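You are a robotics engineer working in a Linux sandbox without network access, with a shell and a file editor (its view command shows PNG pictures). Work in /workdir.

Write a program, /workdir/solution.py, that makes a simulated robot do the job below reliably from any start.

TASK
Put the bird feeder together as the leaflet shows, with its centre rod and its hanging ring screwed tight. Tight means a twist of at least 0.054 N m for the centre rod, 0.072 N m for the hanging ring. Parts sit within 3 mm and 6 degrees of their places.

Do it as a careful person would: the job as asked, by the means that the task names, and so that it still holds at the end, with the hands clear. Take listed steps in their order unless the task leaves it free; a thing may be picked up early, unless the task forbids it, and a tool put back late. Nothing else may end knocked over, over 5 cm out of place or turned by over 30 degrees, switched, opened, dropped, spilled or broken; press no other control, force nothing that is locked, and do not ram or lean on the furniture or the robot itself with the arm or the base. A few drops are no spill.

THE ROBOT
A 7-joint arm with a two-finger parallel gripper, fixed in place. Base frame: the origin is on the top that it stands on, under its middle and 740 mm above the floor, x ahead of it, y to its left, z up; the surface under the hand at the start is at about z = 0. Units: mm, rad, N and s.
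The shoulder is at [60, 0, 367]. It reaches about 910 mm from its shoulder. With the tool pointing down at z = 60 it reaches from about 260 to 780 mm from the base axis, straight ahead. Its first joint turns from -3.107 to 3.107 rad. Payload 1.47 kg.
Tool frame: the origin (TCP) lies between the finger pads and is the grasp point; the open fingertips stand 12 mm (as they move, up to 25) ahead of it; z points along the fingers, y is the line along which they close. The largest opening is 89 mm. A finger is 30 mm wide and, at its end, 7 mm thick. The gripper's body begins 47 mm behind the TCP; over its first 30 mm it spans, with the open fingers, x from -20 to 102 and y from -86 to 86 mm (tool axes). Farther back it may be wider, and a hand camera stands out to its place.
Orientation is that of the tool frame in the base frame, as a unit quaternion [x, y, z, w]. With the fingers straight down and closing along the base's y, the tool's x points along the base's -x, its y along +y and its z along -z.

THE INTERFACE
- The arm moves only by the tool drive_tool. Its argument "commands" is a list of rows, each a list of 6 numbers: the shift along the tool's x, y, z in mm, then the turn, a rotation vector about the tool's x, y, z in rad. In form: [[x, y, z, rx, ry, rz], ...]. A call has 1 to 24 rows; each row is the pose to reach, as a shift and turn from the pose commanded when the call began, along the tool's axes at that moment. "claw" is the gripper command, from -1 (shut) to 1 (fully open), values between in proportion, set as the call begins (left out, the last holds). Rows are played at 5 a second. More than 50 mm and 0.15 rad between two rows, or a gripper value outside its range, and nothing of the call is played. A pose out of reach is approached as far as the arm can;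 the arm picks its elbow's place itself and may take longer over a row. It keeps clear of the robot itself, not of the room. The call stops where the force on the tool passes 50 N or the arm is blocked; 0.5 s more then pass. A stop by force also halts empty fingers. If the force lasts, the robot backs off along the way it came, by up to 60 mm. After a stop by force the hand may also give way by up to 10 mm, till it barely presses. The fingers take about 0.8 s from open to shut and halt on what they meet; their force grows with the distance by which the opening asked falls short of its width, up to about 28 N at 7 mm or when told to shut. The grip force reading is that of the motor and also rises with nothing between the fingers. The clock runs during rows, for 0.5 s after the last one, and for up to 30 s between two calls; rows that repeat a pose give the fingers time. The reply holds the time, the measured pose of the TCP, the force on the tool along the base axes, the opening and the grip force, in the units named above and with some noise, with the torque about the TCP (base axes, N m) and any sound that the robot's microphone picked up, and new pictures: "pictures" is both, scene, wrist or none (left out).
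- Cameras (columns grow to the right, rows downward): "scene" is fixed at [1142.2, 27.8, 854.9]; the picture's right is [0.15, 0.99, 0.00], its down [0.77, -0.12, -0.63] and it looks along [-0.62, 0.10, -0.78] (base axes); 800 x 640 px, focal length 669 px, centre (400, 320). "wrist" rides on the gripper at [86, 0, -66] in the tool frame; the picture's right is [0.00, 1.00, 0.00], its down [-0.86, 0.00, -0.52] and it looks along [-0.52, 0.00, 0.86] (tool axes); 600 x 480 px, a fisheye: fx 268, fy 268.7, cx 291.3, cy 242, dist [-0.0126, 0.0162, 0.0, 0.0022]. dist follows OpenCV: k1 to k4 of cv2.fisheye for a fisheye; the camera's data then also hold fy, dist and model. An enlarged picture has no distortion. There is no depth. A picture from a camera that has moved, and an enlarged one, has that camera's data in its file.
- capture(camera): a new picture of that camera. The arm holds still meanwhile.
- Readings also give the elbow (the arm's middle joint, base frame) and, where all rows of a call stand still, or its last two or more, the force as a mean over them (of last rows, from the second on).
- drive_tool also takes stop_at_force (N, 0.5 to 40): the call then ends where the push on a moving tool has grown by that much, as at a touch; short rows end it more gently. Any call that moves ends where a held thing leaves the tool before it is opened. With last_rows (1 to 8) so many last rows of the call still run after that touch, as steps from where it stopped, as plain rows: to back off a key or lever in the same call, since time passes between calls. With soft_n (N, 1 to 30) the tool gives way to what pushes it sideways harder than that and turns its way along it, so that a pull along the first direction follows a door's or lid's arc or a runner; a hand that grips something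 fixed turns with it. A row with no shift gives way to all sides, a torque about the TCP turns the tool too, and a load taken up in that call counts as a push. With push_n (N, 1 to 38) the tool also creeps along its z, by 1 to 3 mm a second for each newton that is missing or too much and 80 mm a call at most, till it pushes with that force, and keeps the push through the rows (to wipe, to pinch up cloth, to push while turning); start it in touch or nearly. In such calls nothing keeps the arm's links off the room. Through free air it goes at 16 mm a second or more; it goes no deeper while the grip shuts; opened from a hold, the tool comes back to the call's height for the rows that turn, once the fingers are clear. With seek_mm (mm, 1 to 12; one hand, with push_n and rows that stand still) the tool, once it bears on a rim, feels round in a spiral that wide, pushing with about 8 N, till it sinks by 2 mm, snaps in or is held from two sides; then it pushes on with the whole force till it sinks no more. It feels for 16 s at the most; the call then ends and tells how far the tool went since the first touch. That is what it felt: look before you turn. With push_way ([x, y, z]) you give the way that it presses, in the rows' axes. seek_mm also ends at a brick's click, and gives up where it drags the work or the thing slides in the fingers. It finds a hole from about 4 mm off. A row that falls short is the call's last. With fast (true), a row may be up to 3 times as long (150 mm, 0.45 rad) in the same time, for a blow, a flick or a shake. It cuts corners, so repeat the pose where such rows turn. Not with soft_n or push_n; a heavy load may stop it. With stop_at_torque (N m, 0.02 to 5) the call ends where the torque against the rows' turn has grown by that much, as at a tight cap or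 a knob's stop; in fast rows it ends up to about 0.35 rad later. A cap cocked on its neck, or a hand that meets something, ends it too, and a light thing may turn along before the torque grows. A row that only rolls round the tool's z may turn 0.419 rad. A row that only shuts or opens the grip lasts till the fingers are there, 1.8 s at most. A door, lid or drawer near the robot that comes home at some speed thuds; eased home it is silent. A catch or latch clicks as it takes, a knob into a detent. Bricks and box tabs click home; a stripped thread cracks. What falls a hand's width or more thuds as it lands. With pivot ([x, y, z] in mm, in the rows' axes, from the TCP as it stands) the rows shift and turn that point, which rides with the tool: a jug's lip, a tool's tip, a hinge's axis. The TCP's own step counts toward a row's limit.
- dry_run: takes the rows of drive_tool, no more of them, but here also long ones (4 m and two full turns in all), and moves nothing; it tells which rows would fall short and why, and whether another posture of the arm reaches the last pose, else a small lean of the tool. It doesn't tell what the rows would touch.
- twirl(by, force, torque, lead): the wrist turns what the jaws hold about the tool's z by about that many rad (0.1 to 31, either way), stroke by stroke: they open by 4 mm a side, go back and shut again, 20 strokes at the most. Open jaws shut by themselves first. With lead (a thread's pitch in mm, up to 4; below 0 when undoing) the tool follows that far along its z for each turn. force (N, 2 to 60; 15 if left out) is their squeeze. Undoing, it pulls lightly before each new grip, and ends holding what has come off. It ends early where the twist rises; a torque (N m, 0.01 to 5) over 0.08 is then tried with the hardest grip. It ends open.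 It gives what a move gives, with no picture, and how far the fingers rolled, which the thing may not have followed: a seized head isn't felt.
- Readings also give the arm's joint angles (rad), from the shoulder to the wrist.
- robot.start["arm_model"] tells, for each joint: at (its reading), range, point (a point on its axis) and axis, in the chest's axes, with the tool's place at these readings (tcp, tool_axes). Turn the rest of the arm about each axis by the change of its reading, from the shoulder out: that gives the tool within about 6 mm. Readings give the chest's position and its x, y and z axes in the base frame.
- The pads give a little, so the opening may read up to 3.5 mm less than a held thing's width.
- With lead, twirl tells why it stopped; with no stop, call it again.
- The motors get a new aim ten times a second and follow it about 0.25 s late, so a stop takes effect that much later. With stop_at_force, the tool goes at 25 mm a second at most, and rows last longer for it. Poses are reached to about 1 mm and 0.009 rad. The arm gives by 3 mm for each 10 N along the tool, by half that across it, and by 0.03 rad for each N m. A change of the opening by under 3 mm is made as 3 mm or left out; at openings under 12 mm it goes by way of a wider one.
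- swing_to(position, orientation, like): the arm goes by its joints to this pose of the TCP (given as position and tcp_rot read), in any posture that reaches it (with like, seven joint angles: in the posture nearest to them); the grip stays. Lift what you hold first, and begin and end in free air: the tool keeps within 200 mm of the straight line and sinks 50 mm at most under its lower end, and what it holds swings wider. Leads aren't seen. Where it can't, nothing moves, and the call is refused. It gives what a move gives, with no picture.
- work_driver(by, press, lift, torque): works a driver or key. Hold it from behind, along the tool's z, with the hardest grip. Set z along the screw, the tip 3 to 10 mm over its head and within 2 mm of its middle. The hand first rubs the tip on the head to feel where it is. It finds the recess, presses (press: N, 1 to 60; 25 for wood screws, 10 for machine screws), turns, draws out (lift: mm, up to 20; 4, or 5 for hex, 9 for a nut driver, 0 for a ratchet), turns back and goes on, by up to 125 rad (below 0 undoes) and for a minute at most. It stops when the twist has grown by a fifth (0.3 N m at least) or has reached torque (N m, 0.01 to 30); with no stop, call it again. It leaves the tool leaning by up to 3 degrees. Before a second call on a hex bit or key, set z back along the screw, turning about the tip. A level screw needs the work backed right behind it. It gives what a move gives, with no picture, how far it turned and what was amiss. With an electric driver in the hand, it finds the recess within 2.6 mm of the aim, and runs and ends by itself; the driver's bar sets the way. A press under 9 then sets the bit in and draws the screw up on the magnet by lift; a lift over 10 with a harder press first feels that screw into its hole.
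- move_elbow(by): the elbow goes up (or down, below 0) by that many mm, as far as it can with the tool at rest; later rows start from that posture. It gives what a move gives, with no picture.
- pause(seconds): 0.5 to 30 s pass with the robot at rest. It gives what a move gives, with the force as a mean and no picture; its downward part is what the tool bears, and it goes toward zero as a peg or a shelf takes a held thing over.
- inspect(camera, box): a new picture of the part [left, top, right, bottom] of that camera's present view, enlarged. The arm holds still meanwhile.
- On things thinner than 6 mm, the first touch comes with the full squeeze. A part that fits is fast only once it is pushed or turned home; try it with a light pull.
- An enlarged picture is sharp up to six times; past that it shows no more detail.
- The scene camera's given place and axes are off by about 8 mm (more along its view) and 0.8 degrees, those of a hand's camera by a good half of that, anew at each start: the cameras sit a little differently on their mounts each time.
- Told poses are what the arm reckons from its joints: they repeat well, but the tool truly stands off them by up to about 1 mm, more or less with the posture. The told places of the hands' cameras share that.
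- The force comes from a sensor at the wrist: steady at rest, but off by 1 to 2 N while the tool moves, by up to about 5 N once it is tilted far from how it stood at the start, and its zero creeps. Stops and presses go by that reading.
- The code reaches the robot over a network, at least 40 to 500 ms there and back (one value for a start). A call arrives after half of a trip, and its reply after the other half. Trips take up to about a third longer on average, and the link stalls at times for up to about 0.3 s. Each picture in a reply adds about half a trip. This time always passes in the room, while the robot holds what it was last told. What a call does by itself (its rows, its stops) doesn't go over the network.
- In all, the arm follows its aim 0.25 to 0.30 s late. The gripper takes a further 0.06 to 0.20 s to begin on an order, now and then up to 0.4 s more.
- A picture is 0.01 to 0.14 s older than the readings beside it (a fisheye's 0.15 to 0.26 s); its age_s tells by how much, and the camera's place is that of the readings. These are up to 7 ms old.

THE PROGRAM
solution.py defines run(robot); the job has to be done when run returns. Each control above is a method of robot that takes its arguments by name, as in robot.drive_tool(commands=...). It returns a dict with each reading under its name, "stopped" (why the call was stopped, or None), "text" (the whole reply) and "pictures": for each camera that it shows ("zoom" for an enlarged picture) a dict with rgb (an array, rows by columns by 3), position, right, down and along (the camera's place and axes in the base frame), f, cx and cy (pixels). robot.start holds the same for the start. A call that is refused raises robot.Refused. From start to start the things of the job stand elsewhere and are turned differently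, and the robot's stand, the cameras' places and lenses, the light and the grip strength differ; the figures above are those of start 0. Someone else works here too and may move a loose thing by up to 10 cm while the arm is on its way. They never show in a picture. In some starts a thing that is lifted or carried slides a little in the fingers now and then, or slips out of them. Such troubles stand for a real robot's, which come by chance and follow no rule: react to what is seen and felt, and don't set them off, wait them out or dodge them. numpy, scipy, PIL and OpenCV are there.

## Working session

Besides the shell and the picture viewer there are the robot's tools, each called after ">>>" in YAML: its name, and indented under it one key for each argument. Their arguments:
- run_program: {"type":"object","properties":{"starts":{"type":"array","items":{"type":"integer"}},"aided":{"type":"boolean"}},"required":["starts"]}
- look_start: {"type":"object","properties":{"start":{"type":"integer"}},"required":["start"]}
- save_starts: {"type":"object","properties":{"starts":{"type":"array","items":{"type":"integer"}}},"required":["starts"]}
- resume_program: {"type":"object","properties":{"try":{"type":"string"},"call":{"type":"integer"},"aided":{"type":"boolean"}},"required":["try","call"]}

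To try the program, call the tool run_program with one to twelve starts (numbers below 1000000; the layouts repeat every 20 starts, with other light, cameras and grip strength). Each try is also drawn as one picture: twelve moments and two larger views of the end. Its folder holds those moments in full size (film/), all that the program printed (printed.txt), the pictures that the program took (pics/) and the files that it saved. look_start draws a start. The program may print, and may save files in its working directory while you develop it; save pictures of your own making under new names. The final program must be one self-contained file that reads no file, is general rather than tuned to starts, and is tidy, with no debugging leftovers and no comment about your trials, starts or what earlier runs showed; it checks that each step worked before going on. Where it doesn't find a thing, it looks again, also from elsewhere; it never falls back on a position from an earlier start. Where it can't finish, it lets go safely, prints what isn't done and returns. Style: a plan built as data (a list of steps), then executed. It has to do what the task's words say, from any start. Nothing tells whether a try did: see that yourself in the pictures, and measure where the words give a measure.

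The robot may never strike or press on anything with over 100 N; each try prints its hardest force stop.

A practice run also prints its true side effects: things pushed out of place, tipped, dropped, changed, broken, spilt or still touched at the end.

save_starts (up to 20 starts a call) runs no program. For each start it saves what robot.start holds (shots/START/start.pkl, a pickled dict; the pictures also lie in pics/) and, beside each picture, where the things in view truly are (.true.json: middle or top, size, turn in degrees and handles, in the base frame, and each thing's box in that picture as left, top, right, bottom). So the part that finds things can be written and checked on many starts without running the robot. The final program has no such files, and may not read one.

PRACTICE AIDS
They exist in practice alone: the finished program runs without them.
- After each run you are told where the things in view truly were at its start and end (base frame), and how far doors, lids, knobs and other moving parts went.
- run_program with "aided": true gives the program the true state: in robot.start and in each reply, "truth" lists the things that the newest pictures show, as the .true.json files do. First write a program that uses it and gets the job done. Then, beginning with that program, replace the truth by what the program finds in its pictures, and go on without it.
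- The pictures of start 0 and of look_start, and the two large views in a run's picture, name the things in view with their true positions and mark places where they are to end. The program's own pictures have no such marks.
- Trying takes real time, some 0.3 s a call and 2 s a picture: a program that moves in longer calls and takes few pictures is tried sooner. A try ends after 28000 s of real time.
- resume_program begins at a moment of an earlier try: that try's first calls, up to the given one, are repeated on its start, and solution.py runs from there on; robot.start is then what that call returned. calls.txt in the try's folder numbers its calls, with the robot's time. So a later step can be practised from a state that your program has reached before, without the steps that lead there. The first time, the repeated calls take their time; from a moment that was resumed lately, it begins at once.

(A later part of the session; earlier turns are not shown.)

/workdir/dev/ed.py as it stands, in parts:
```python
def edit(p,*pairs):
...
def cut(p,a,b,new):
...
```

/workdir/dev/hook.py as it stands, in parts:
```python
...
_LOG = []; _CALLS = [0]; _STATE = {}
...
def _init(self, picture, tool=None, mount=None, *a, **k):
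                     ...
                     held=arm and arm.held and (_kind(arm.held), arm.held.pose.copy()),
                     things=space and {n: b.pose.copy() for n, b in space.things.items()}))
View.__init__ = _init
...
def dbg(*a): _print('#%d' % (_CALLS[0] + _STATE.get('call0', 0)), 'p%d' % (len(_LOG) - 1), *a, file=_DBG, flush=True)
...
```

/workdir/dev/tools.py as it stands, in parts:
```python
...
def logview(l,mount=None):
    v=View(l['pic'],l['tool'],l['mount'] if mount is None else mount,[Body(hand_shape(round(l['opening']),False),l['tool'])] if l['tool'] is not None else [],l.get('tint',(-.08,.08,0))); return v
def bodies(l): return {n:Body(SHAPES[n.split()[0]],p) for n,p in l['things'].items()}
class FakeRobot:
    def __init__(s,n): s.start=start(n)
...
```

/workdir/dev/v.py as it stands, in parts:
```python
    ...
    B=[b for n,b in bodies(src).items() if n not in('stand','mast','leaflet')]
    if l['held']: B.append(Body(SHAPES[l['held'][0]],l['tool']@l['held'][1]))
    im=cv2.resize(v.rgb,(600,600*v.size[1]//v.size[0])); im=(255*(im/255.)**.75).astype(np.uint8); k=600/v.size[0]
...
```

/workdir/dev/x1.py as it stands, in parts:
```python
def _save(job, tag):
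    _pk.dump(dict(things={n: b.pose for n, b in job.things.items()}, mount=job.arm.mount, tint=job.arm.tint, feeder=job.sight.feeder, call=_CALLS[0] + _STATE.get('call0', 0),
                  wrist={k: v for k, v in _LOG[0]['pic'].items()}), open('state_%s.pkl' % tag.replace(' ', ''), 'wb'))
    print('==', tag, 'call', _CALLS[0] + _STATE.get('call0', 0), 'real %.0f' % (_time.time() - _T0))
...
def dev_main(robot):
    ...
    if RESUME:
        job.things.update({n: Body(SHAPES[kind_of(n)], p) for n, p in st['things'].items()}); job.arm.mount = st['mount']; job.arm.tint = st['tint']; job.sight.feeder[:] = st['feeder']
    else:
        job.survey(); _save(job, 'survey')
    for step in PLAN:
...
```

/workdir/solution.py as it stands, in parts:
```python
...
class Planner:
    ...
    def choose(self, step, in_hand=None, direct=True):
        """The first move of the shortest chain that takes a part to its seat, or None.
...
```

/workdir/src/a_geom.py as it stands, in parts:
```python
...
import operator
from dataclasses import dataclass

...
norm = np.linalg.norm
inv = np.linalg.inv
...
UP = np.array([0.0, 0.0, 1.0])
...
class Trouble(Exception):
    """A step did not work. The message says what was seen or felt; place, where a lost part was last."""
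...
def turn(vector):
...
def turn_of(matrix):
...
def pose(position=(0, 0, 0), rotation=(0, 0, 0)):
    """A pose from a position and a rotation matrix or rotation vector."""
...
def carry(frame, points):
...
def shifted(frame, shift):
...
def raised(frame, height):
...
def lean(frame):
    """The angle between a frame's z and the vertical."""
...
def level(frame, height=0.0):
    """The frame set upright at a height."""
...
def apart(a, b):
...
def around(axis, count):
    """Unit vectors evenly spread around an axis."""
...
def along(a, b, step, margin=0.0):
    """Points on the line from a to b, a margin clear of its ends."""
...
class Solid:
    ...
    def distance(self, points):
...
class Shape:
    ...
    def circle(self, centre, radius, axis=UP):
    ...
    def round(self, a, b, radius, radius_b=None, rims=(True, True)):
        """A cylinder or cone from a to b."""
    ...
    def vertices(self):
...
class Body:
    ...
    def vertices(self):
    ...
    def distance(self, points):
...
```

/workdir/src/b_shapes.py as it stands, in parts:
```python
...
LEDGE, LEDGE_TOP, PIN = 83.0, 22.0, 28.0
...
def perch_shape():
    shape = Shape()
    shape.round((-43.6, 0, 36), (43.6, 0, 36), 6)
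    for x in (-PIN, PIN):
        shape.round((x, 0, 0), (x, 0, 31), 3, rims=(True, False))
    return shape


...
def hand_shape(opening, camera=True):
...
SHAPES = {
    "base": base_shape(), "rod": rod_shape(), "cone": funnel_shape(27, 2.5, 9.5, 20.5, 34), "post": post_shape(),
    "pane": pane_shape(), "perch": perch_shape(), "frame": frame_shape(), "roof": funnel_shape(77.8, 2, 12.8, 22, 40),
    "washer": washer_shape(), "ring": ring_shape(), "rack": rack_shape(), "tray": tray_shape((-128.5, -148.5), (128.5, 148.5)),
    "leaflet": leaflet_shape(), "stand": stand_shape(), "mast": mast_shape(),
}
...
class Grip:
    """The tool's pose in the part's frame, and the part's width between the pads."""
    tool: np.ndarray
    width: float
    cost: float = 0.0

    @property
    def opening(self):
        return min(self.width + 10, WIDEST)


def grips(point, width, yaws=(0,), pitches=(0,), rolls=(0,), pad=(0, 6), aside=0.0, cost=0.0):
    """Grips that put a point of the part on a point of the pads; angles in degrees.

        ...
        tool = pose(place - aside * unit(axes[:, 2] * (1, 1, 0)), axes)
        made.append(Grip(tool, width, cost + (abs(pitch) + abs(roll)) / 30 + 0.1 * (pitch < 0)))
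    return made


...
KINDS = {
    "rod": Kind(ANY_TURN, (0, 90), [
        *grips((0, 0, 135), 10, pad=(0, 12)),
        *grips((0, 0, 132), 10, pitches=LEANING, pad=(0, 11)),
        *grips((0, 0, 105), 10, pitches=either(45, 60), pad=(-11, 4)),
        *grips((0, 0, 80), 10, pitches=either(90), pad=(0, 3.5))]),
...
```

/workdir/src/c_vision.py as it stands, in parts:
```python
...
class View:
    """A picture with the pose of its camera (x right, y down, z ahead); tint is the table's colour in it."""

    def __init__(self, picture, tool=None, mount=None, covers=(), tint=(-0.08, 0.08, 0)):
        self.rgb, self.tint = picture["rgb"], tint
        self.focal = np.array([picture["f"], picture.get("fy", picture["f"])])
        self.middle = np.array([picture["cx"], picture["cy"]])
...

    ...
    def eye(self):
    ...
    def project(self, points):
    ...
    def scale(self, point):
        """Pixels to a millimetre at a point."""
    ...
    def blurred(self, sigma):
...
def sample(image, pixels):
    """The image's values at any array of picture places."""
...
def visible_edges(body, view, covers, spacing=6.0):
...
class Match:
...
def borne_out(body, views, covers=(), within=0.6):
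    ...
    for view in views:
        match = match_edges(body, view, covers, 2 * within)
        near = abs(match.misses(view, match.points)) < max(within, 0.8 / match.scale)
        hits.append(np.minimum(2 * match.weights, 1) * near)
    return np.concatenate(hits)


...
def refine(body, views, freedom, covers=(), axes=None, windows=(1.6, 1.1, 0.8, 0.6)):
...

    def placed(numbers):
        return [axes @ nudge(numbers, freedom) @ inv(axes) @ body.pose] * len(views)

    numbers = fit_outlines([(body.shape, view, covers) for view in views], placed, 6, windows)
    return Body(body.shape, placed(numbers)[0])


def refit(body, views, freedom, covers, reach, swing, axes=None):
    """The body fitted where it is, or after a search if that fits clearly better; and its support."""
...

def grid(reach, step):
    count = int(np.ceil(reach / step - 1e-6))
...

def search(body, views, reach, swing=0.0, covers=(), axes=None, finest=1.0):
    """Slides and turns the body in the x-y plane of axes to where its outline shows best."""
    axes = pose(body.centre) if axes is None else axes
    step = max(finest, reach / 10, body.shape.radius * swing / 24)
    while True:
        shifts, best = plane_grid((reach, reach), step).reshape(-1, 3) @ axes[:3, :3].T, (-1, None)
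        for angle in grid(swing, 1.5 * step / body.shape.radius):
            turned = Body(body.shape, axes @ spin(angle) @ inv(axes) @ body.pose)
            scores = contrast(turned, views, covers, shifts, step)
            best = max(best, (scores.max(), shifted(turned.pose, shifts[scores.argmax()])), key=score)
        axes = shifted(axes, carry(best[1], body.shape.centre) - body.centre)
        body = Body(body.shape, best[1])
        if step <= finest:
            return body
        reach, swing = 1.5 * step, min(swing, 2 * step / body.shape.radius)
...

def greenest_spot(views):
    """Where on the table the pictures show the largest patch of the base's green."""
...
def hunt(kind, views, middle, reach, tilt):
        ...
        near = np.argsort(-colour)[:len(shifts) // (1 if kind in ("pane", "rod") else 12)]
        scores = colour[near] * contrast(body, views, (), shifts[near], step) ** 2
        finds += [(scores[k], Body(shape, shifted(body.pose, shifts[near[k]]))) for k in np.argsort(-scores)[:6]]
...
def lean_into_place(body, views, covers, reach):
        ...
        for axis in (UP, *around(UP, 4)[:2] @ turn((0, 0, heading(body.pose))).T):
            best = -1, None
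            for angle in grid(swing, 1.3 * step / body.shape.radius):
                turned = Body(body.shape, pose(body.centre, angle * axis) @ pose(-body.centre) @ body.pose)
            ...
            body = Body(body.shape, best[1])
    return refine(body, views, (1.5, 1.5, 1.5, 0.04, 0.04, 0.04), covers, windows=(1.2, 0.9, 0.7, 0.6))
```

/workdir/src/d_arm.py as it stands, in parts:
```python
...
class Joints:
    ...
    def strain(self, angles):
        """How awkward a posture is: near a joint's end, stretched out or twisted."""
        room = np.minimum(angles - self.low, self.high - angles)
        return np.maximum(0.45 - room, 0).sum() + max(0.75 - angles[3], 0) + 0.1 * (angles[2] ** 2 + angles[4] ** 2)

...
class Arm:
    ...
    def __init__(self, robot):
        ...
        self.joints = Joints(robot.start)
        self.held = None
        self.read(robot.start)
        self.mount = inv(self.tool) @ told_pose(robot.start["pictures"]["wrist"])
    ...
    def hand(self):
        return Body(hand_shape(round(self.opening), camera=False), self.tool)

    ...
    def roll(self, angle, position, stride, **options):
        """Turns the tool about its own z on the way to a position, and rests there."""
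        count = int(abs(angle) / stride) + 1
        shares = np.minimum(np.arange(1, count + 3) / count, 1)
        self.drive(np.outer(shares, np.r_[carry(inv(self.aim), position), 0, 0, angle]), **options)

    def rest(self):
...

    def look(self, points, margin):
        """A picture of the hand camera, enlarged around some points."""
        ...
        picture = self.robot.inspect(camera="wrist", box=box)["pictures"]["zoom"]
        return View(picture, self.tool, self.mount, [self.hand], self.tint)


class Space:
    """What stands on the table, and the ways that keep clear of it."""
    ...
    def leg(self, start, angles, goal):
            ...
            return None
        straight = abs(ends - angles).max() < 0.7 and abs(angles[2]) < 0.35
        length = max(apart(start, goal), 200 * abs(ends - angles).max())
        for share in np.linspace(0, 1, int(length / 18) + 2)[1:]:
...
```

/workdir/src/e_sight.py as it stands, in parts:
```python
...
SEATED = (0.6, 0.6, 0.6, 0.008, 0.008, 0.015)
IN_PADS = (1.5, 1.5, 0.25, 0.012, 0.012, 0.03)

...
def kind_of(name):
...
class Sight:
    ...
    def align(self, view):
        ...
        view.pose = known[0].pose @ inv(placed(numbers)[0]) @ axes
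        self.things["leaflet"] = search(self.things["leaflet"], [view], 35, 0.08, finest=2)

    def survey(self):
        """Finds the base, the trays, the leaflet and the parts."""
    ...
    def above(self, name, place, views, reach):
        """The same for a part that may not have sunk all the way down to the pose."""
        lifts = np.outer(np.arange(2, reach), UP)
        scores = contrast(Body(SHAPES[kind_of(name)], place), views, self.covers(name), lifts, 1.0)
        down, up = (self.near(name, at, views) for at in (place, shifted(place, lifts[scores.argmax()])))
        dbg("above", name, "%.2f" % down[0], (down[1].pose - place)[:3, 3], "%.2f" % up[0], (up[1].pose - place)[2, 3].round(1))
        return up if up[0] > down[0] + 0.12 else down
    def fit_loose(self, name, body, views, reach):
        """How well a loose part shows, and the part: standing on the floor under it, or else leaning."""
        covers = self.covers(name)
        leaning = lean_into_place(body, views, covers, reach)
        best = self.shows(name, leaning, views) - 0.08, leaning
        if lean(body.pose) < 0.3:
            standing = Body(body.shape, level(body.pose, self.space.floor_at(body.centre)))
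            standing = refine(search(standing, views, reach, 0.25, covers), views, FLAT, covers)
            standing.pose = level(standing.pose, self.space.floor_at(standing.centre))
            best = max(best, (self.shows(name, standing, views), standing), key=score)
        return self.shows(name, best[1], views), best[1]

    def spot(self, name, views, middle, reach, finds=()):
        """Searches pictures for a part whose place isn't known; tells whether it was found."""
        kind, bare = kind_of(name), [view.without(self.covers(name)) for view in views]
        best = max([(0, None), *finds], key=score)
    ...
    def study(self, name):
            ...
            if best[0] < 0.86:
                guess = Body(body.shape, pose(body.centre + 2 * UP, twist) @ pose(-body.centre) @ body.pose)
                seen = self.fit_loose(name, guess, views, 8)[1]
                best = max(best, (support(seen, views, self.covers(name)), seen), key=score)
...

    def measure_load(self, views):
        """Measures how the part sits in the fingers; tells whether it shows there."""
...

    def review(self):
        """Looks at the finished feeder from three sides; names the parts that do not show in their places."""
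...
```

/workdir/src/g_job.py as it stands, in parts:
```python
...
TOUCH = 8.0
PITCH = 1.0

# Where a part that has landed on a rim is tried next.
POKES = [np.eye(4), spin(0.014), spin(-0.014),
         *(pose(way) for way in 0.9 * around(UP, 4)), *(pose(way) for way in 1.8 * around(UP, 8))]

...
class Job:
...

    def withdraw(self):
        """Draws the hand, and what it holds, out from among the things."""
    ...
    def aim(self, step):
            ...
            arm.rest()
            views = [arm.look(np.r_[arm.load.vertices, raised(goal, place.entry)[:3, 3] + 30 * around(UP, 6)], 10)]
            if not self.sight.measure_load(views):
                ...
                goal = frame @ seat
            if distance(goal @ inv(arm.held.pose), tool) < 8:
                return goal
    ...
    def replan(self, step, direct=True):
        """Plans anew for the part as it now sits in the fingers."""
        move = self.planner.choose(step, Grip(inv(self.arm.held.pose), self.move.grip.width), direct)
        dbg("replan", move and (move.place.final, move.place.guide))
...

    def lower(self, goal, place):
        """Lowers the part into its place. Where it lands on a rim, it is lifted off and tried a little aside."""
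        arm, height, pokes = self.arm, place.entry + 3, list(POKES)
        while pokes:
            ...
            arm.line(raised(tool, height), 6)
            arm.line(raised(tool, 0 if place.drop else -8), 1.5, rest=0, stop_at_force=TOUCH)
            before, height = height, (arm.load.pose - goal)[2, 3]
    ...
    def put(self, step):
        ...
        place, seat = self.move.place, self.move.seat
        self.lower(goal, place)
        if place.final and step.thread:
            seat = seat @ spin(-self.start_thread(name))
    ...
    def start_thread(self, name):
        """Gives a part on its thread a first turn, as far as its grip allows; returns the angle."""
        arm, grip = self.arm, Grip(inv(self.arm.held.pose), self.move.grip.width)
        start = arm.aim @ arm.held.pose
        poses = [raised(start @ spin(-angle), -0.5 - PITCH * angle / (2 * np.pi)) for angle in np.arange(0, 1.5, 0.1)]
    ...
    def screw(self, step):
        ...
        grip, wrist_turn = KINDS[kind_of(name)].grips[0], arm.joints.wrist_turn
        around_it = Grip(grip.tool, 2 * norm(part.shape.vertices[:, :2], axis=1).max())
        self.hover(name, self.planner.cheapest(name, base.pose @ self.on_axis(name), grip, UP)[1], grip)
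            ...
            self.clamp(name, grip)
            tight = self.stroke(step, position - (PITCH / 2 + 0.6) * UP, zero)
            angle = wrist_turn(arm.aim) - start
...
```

```bash
cd /workdir/dev && python3 - <<'EOF'
from ed import *
# ---- vision
edit('c_vision.py',
('''    """A picture with the pose of its camera (x right, y down, z ahead); tint is the table's colour in it."""
''','''    """A picture with the pose of its camera (x right, y down, z ahead).

    tint is the table's colour in it; slack tells by how much its place may be off against the other pictures'.
    """
'''),
("        self.rgb, self.tint = picture[\"rgb\"], tint\n","        self.rgb, self.tint, self.slack = picture[\"rgb\"], tint, 0.0\n"),
("""        match = match_edges(body, view, covers, 2 * within)
        near = abs(match.misses(view, match.points)) < max(within, 0.8 / match.scale)
""","""        match = match_edges(body, view, covers, 2 * within + view.slack)
        near = abs(match.misses(view, match.points)) < max(within, 0.8 / match.scale) + view.slack / 2
"""),
("""    def placed(numbers):
        return [axes @ nudge(numbers, freedom) @ inv(axes) @ body.pose] * len(views)

    numbers = fit_outlines([(body.shape, view, covers) for view in views], placed, 6, windows)
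    return Body(body.shape, placed(numbers)[0])
""","""    def moved(numbers):
        return axes @ nudge(numbers[:6], freedom) @ inv(axes) @ body.pose

    def placed(numbers):
        at = moved(numbers)
        return [shifted(at, view.slack * view.pose[:3, :2] @ numbers[6:]) for view in views]

    return Body(body.shape, moved(fit_outlines([(body.shape, view, covers) for view in views], placed, 8, windows)))
"""))
cut('c_vision.py',"def refit(","def grid(",'''def best_fit(body, rivals, views, freedom, covers, axes=None):
    """The body fitted where it is, or from a rival place if that fits clearly better; and its support."""
    fits = [refine(start, views, freedom, covers, axes) for start in (body, *rivals)]
    hits = [borne_out(fit, views, covers) for fit in fits]
    merits = [(2 * hit - 1).sum() - (k > 0) * (4 + 0.06 * len(hits[0])) for k, hit in enumerate(hits)]
    best = np.argmax(merits)
    return fits[best], hits[best].sum() / max(len(hits[best]), 25)


def refit(body, views, freedom, covers, reach, swing):
    return best_fit(body, [search(body, views, reach, swing, covers, finest=0.7)], views, freedom, covers)


def contrasts(body, views, covers, shifts, step):
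    """For each shift of the body and each point of its outline, how strongly the picture changes across it."""
    columns = [np.zeros((len(shifts), 1))]
    for view in views:
        reach = max(0.6 * step * view.scale(body.centre), 1.2)
        points, normals = visible_edges(body, view, covers, max(7.0, 2 * reach))
        if len(points):
            pixels, image = view.project(points + shifts[:, None]), view.blurred(0.45 * reach)
            change = norm(sample(image, pixels + reach * normals) - sample(image, pixels - reach * normals), axis=2)
            columns.append(change / (change + 14) * sample(view.open, pixels)[..., 0])
    return np.hstack(columns)


def turned(body, pivot, rotation):
    return Body(body.shape, pose(pivot, rotation) @ pose(-pivot) @ body.pose)


def best_of(bodies, views, covers, shifts, step):
    """Of some bodies, each tried at some shifts, the one whose outline shows best."""
    best = -np.inf, None
    for body in bodies:
        merits = (contrasts(body, views, covers, shifts, step) - 0.25).sum(1)
        best = max(best, (merits.max(), Body(body.shape, shifted(body.pose, shifts[merits.argmax()]))), key=score)
    return best[1]


''')
cut('c_vision.py',"def search(","def greenest_spot(",'''def search(body, views, reach, swing=0.0, covers=(), axes=None, finest=1.0):
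    """Slides and turns the body in the x-y plane of axes to where its outline shows best."""
    axes = pose(body.centre) if axes is None else axes
    pivot, step = carry(inv(body.pose), axes[:3, 3]), max(finest, reach / 10, body.shape.radius * swing / 24)
    while True:
        turns = [turned(body, carry(body.pose, pivot), angle * axes[:3, 2]) for angle in grid(swing, 1.5 * step / body.shape.radius)]
        body = best_of(turns, views, covers, plane_grid((reach, reach), step).reshape(-1, 3) @ axes[:3, :3].T, step)
        if step <= finest:
            return body
        reach, swing = 1.5 * step, min(swing, 2 * step / body.shape.radius)
        step = max(finest, step / 2.5)


''')
edit('c_vision.py',("colour[near] * contrast(body, views, (), shifts[near], step) ** 2","colour[near] * contrasts(body, views, (), shifts[near], step).mean(1) ** 2"))
cut('c_vision.py',"            best = -1, None\n            for angle in grid(swing, 1.3","    return refine(body, views, (1.5, 1.5, 1.5, 0.04",'''            turns = [turned(body, body.centre, angle * axis) for angle in grid(swing, 1.3 * step / body.shape.radius)]
            body = best_of(turns, views, covers, shifts[body.vertices[:, 2].min() + shifts[:, 2] > -2 * step], step)
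''')
# ---- arm
cut('d_arm.py',"    def look(self, points, margin):","class Space:",'''    def enlarge(self, camera, lens, local, margin):
        """A camera's picture, enlarged around some points that are given in its own frame."""
        pixels = lens.pixels(local)
        half = np.clip(np.ptp(pixels, axis=0).max() / 2 + margin * lens.focal[0] / norm(local.mean(0)), 30, 190)
        middle = np.clip((pixels.min(0) + pixels.max(0)) / 2, half, lens.size - half)
        box = np.r_[middle - half, middle + half].astype(int).tolist()
        return self.robot.inspect(camera=camera, box=box)["pictures"]["zoom"]

    def look(self, points, margin):
        """The hand camera's view of some points."""
        picture = self.enlarge("wrist", self.lens, carry(inv(self.tool @ self.mount), points), margin)
        return View(picture, self.tool, self.mount, [self.hand], self.tint)

    def watch(self, points, margin):
        """The fixed camera's view of some points."""
        view = View(self.enlarge("scene", self.scene, carry(inv(self.scene.pose), points), margin), covers=[self.hand])
        view.pose = self.scene.pose
        return view


''')
edit('d_arm.py',
("        self.held = None\n        self.read(robot.start)","        self.held = self.scene = None\n        self.read(robot.start)"),
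("Body(hand_shape(round(self.opening), camera=False), self.tool)","Body(hand_shape(round(self.opening)), self.tool)"),
("return View(picture, self.tool, self.mount, [self.hand], self.tint)","return View(picture, self.tool, self.mount, [Body(hand_shape(round(self.opening), False), self.tool)], self.tint)"),
('''        """Turns the tool about its own z on the way to a position, and rests there."""
        count = int(abs(angle) / stride) + 1
        shares = np.minimum(np.arange(1, count + 3) / count, 1)
        self.drive(np.outer(shares, np.r_[carry(inv(self.aim), position), 0, 0, angle]), **options)
''','''        """Turns the tool about its own z at a position close by, and rests."""
        count = int(abs(angle) / stride) + 1
        shares = np.minimum(np.arange(1, count + 3) / count, 1)
        self.drive([np.r_[carry(inv(self.aim), position), 0, 0, share * angle] for share in shares], **options)
'''),
("        straight = abs(ends - angles).max() < 0.7 and abs(angles[2]) < 0.35\n",
 "        sliding = apart(start, goal) < 270 and norm(turn_of(inv(start) @ goal)) < 0.15\n        straight = abs(ends - angles).max() < (1.8 if sliding else 0.7) and (sliding or abs(angles[2]) < 0.35)\n"),
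("near a joint's end, stretched out or twisted.","near a joint's end, stretched out at elbow or wrist, or twisted."),
("        return np.maximum(0.45 - room, 0).sum() + max(0.75 - angles[3], 0) + 0.1","        stretch = max(0.75 - angles[3], 0) + max(0.35 - abs(angles[5]), 0)\n        return np.maximum(0.45 - room, 0).sum() + stretch + 0.1"))
# ---- shapes
edit('b_shapes.py',
("""    shape.round((-43.6, 0, 36), (43.6, 0, 36), 6)
    for x in (-PIN, PIN):
        shape.round((x, 0, 0), (x, 0, 31), 3, rims=(True, False))
""","""    shape.round((-43, 0, 36), (43, 0, 36), 6, rims=(False, False))
    for side in (-1, 1):
        shape.circle((side * 44, 0, 36), 5, (1, 0, 0))
        shape.round((side * PIN, 0, 0), (side * PIN, 0, 31), 3, rims=(True, False))
"""),
('''    """The tool's pose in the part's frame, and the part's width between the pads."""
    tool: np.ndarray
    width: float
''','''    """The tool's pose and the point between the pads, in the part's frame; and the part's width there."""
    tool: np.ndarray
    point: tuple
    width: float
'''),
("made.append(Grip(tool, width, cost","made.append(Grip(tool, point, width, cost"))
edit('a_geom.py',("from dataclasses import dataclass","from dataclasses import dataclass, replace"))
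# ---- sight
edit('e_sight.py',
("IN_PADS = (1.5, 1.5, 0.25, 0.012, 0.012, 0.03)","IN_PADS = (1.5, 1.5, 0.3, 0.02, 0.02, 0.02)"),
("""        self.things["leaflet"] = search(self.things["leaflet"], [view], 35, 0.08, finest=2)
""","""        self.things["leaflet"] = search(self.things["leaflet"], [view], 35, 0.08, finest=2)
        self.arm.scene = view
"""),
("""        lifts = np.outer(np.arange(2, reach), UP)
        scores = contrast(Body(SHAPES[kind_of(name)], place), views, self.covers(name), lifts, 1.0)
        down, up = (self.near(name, at, views) for at in (place, shifted(place, lifts[scores.argmax()])))
""","""        lifted = best_of([Body(SHAPES[kind_of(name)], place)], views, self.covers(name), np.outer(np.arange(2, reach), UP), 1.0)
        down, up = (self.near(name, at, views) for at in (place, lifted.pose))
"""),
("guess = Body(body.shape, pose(body.centre + 2 * UP, twist) @ pose(-body.centre) @ body.pose)\n                seen = self.fit_loose(name, guess, views, 8)[1]",
 "seen = self.fit_loose(name, turned(body, body.centre, twist), views, 8)[1]"))
cut('e_sight.py',"        covers = self.covers(name)\n        leaning =","    def spot(",'''        covers = self.covers(name)
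        leaning = lean_into_place(body, views, covers, reach)
        fits = [(self.shows(name, leaning, views) - 0.08, leaning)] if lean(leaning.pose) > 0.06 else []
        for start in (body, leaning):
            if lean(start.pose) < 0.3:
                standing = Body(body.shape, level(start.pose, self.space.floor_at(start.centre)))
                standing = refine(search(standing, views, reach, 0.25, covers), views, FLAT, covers)
                standing.pose = level(standing.pose, self.space.floor_at(standing.centre))
                fits.append((self.shows(name, standing, views), standing))
        best = max(fits, key=score)[1]
        return self.shows(name, best, views), best

''')
cut('e_sight.py',"    def measure_load(self","    def review(",'''    def side_view(self, guide, frame):
        """The fixed camera's view of the part in the fingers, set right by the feeder or the tray under it."""
        points = self.arm.load.vertices
        under = guide and Body(self.whole(guide).shape, frame)
        if under:
            points = np.r_[points, under.vertices[norm((under.vertices - points.mean(0))[:, :2], axis=1) < 110]]
        view = self.arm.watch(points, 15)
        if under:
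            axes, covers = pose(under.centre, view.pose[:3, :3]), self.covers(*self.members(guide))
            seen = refine(search(under, [view], 6, 0, covers, axes, 0.7), [view], (2, 2, 0, 0, 0, 0), covers, axes)
            dbg("side view %.2f" % support(seen, [view], covers), (seen.centre - under.centre) @ view.pose[:3, :3])
            view.pose = shifted(view.pose, under.centre - seen.centre)
        view.slack = 0.7 if under else 2.0
        return view

    def measure_load(self, views, grip):
        """Measures how the part sits in the fingers, where it may have slid or rolled; tells whether it shows there."""
        load, covers = self.arm.load, self.space.others()
        pads = pose(carry(load.pose, grip.point), self.arm.tool[:3, :3] @ turn((np.pi / 2, 0, 0)))
        for reach, swing in ((8, 0.2), (25, 1.2)):
            rivals = [search(load, views, reach, swing, covers, pads, 0.7), load]
            for k, axis in itertools.product((0, 1), np.eye(3)):
                pivot, axis = carry(rivals[k].pose, grip.point), rivals[k].pose[:3, :3] @ axis
                if abs(axis @ pads[:3, 2]) < 0.3:
                    rolls = [turned(rivals[k], pivot, angle * axis) for angle in grid(swing, 0.025)]
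                    rivals[k] = best_of(rolls, views, covers, np.zeros((1, 3)), 1.0)
            seen, shown = best_fit(load, rivals, views, IN_PADS, covers, pads)
            if shown > 0.7:
                break
        dbg("load %.2f" % shown, (inv(pads) @ seen.pose @ inv(load.pose) @ pads)[:3, 3], np.degrees(turn_of(inv(pads) @ seen.pose @ inv(load.pose) @ pads)), ["%.2f/%d" % (support(seen, [view], covers), len(borne_out(seen, [view], covers))) for view in views])
        if shown > 0.5:
            self.arm.held = Body(load.shape, inv(self.arm.tool) @ seen.pose)
        return shown > 0.5

''')
# ---- job
cut('g_job.py',"            views = [arm.look(np.r_[arm.load.vertices","            if distance(goal @ inv(arm.held.pose), tool) < 8:",'''            close = arm.look(np.r_[arm.load.vertices, raised(goal, place.entry)[:3, 3] + 30 * around(UP, 6)], 10)
            frame = self.planner.frame(place)
            if place.guide:
                frame = self.sight.follow(place.guide, [close, arm.look(self.sight.whole(place.guide).vertices, 10)])
            if frame is None:
                self.sight.relocate(place.guide)
                self.replan(step)
                continue
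            if not self.sight.measure_load([close, self.sight.side_view(place.guide, frame)], self.move.grip):
                arm.fingers(0)
                raise Trouble("the part does not show in the fingers")
            goal = frame @ seat
''')
edit('g_job.py',
("self.planner.choose(step, Grip(inv(self.arm.held.pose), self.move.grip.width), direct)","self.planner.choose(step, self.grip, direct)"),
("arm, grip = self.arm, Grip(inv(self.arm.held.pose), self.move.grip.width)\n","arm, grip = self.arm, self.grip\n"),
("around_it = Grip(grip.tool, 2 * norm(part.shape.vertices[:, :2], axis=1).max())","around_it = replace(grip, width=2 * norm(part.shape.vertices[:, :2], axis=1).max())"),
("    def withdraw(self):",'''    @property
    def grip(self):
        """The grip as the part now sits in the fingers."""
        return replace(self.move.grip, tool=inv(self.arm.held.pose))

    def withdraw(self):'''),
("position - (PITCH / 2 + 0.6) * UP, zero)","position - PRESS * UP, zero)"),
("PITCH = 1.0\n","PITCH = 1.0\n\n# While screwing, the hand aims this much too low: its push keeps the base from turning along.\nPRESS = 3.0\n"),
("    def lower(self, goal, place):","    def lower(self, goal, place, depth):"),
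("raised(tool, 0 if place.drop else -8)","raised(tool, -depth)"),
('Where it lands on a rim, it is lifted off and tried a little aside."""','\n\n        It feels for the seat by as much as depth. Where it lands on a rim, it is lifted off and tried a little aside.\n        """'),
("into its place. \n","into its place.\n"),
("        self.lower(goal, place)\n","        self.lower(goal, place, 0 if place.drop or KINDS[kind_of(name)].shut else 8)\n"))
edit('../dev/x1.py',("wrist={k: v for k, v in _LOG[0]['pic'].items()})","wrist={k: v for k, v in _LOG[0]['pic'].items()}, scene=job.arm.scene.pose, scene_pic=_STATE['scene_pic'])"),
("job.sight.feeder[:] = st['feeder']","job.sight.feeder[:] = st['feeder']; _STATE['scene_pic'] = st['scene_pic']; job.arm.scene = View(st['scene_pic']); job.arm.scene.pose = st['scene']"),
("job.survey(); _save","job.survey(); _STATE['scene_pic'] = _LOG[job.arm.scene.index]['pic']; _save"))
edit('../dev/hook.py',("things=space and {n: b.pose.copy() for n, b in space.things.items()}))","things=space and {n: b.pose.copy() for n, b in space.things.items()}, at=arm and arm.tool, scene=arm and arm.scene and arm.scene.pose))"))
edit('../dev/tools.py',("l.get('tint',(-.08,.08,0))); return v","l.get('tint',(-.08,.08,0)))\n    if l['tool'] is None and l.get('scene') is not None: v.pose=l['scene']; v.covers=[Body(hand_shape(round(l['opening'])),l['at'])]\n    return v"))
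edit('../dev/v.py',("l['tool']@l['held'][1]","l.get('at',l['tool'])@l['held'][1]"))
EOF
cd /workdir && ./build.sh && grep -n "contrast(" src/*.py; python3 -m pyflakes solution.py 2>/dev/null | head
```

```text
2004 solution.py
```

```bash
cd /workdir; ls; ls src dev runs | head -120; wc -l src/*.py
```

```text
b
build.sh
dev
pics
runs
shots
solution.py
src
src_v2
start0
dev:
cal0.pkl
cal1.py
e1.py
e2.py
e3.py
e4.py
e5.py
ed.py
hook.py
l1post.pkl
lib0.py
m1.py
m2.py
m3.py
m4.py
m5.py
meas.py
mont.py
t1.py
t10.py
t11.py
t12.py
t13.py
t14.py
t15.py
t16.py
t17.py
t18.py
t19.py
t2.py
t20.py
t21.py
t3.py
t4.py
t5.py
t6.py
t7.py
t8.py
t9.py
tools.py
v.py
x1.py
x2.py

runs:
002_start0
004_start0
005_start0
006_start0
007_start0
008_start0
009_start0
010_start0
010_start1
010_start4
010_start5
011_start0
012_start0
013_start0
014_start0
015_start0
016_start0
017_start0
017_start1
017_start4
017_start5
018_start1
018_start2
018_start3
018_start5
018_start6
018_start8
018_start9

src:
a_geom.py
b_shapes.py
c_vision.py
d_arm.py
e_sight.py
f_planner.py
g_job.py
z_run.py
  292 src/a_geom.py
  324 src/b_shapes.py
  331 src/c_vision.py
  292 src/d_arm.py
  321 src/e_sight.py
  148 src/f_planner.py
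  301 src/g_job.py
   15 src/z_run.py
 2024 total
```

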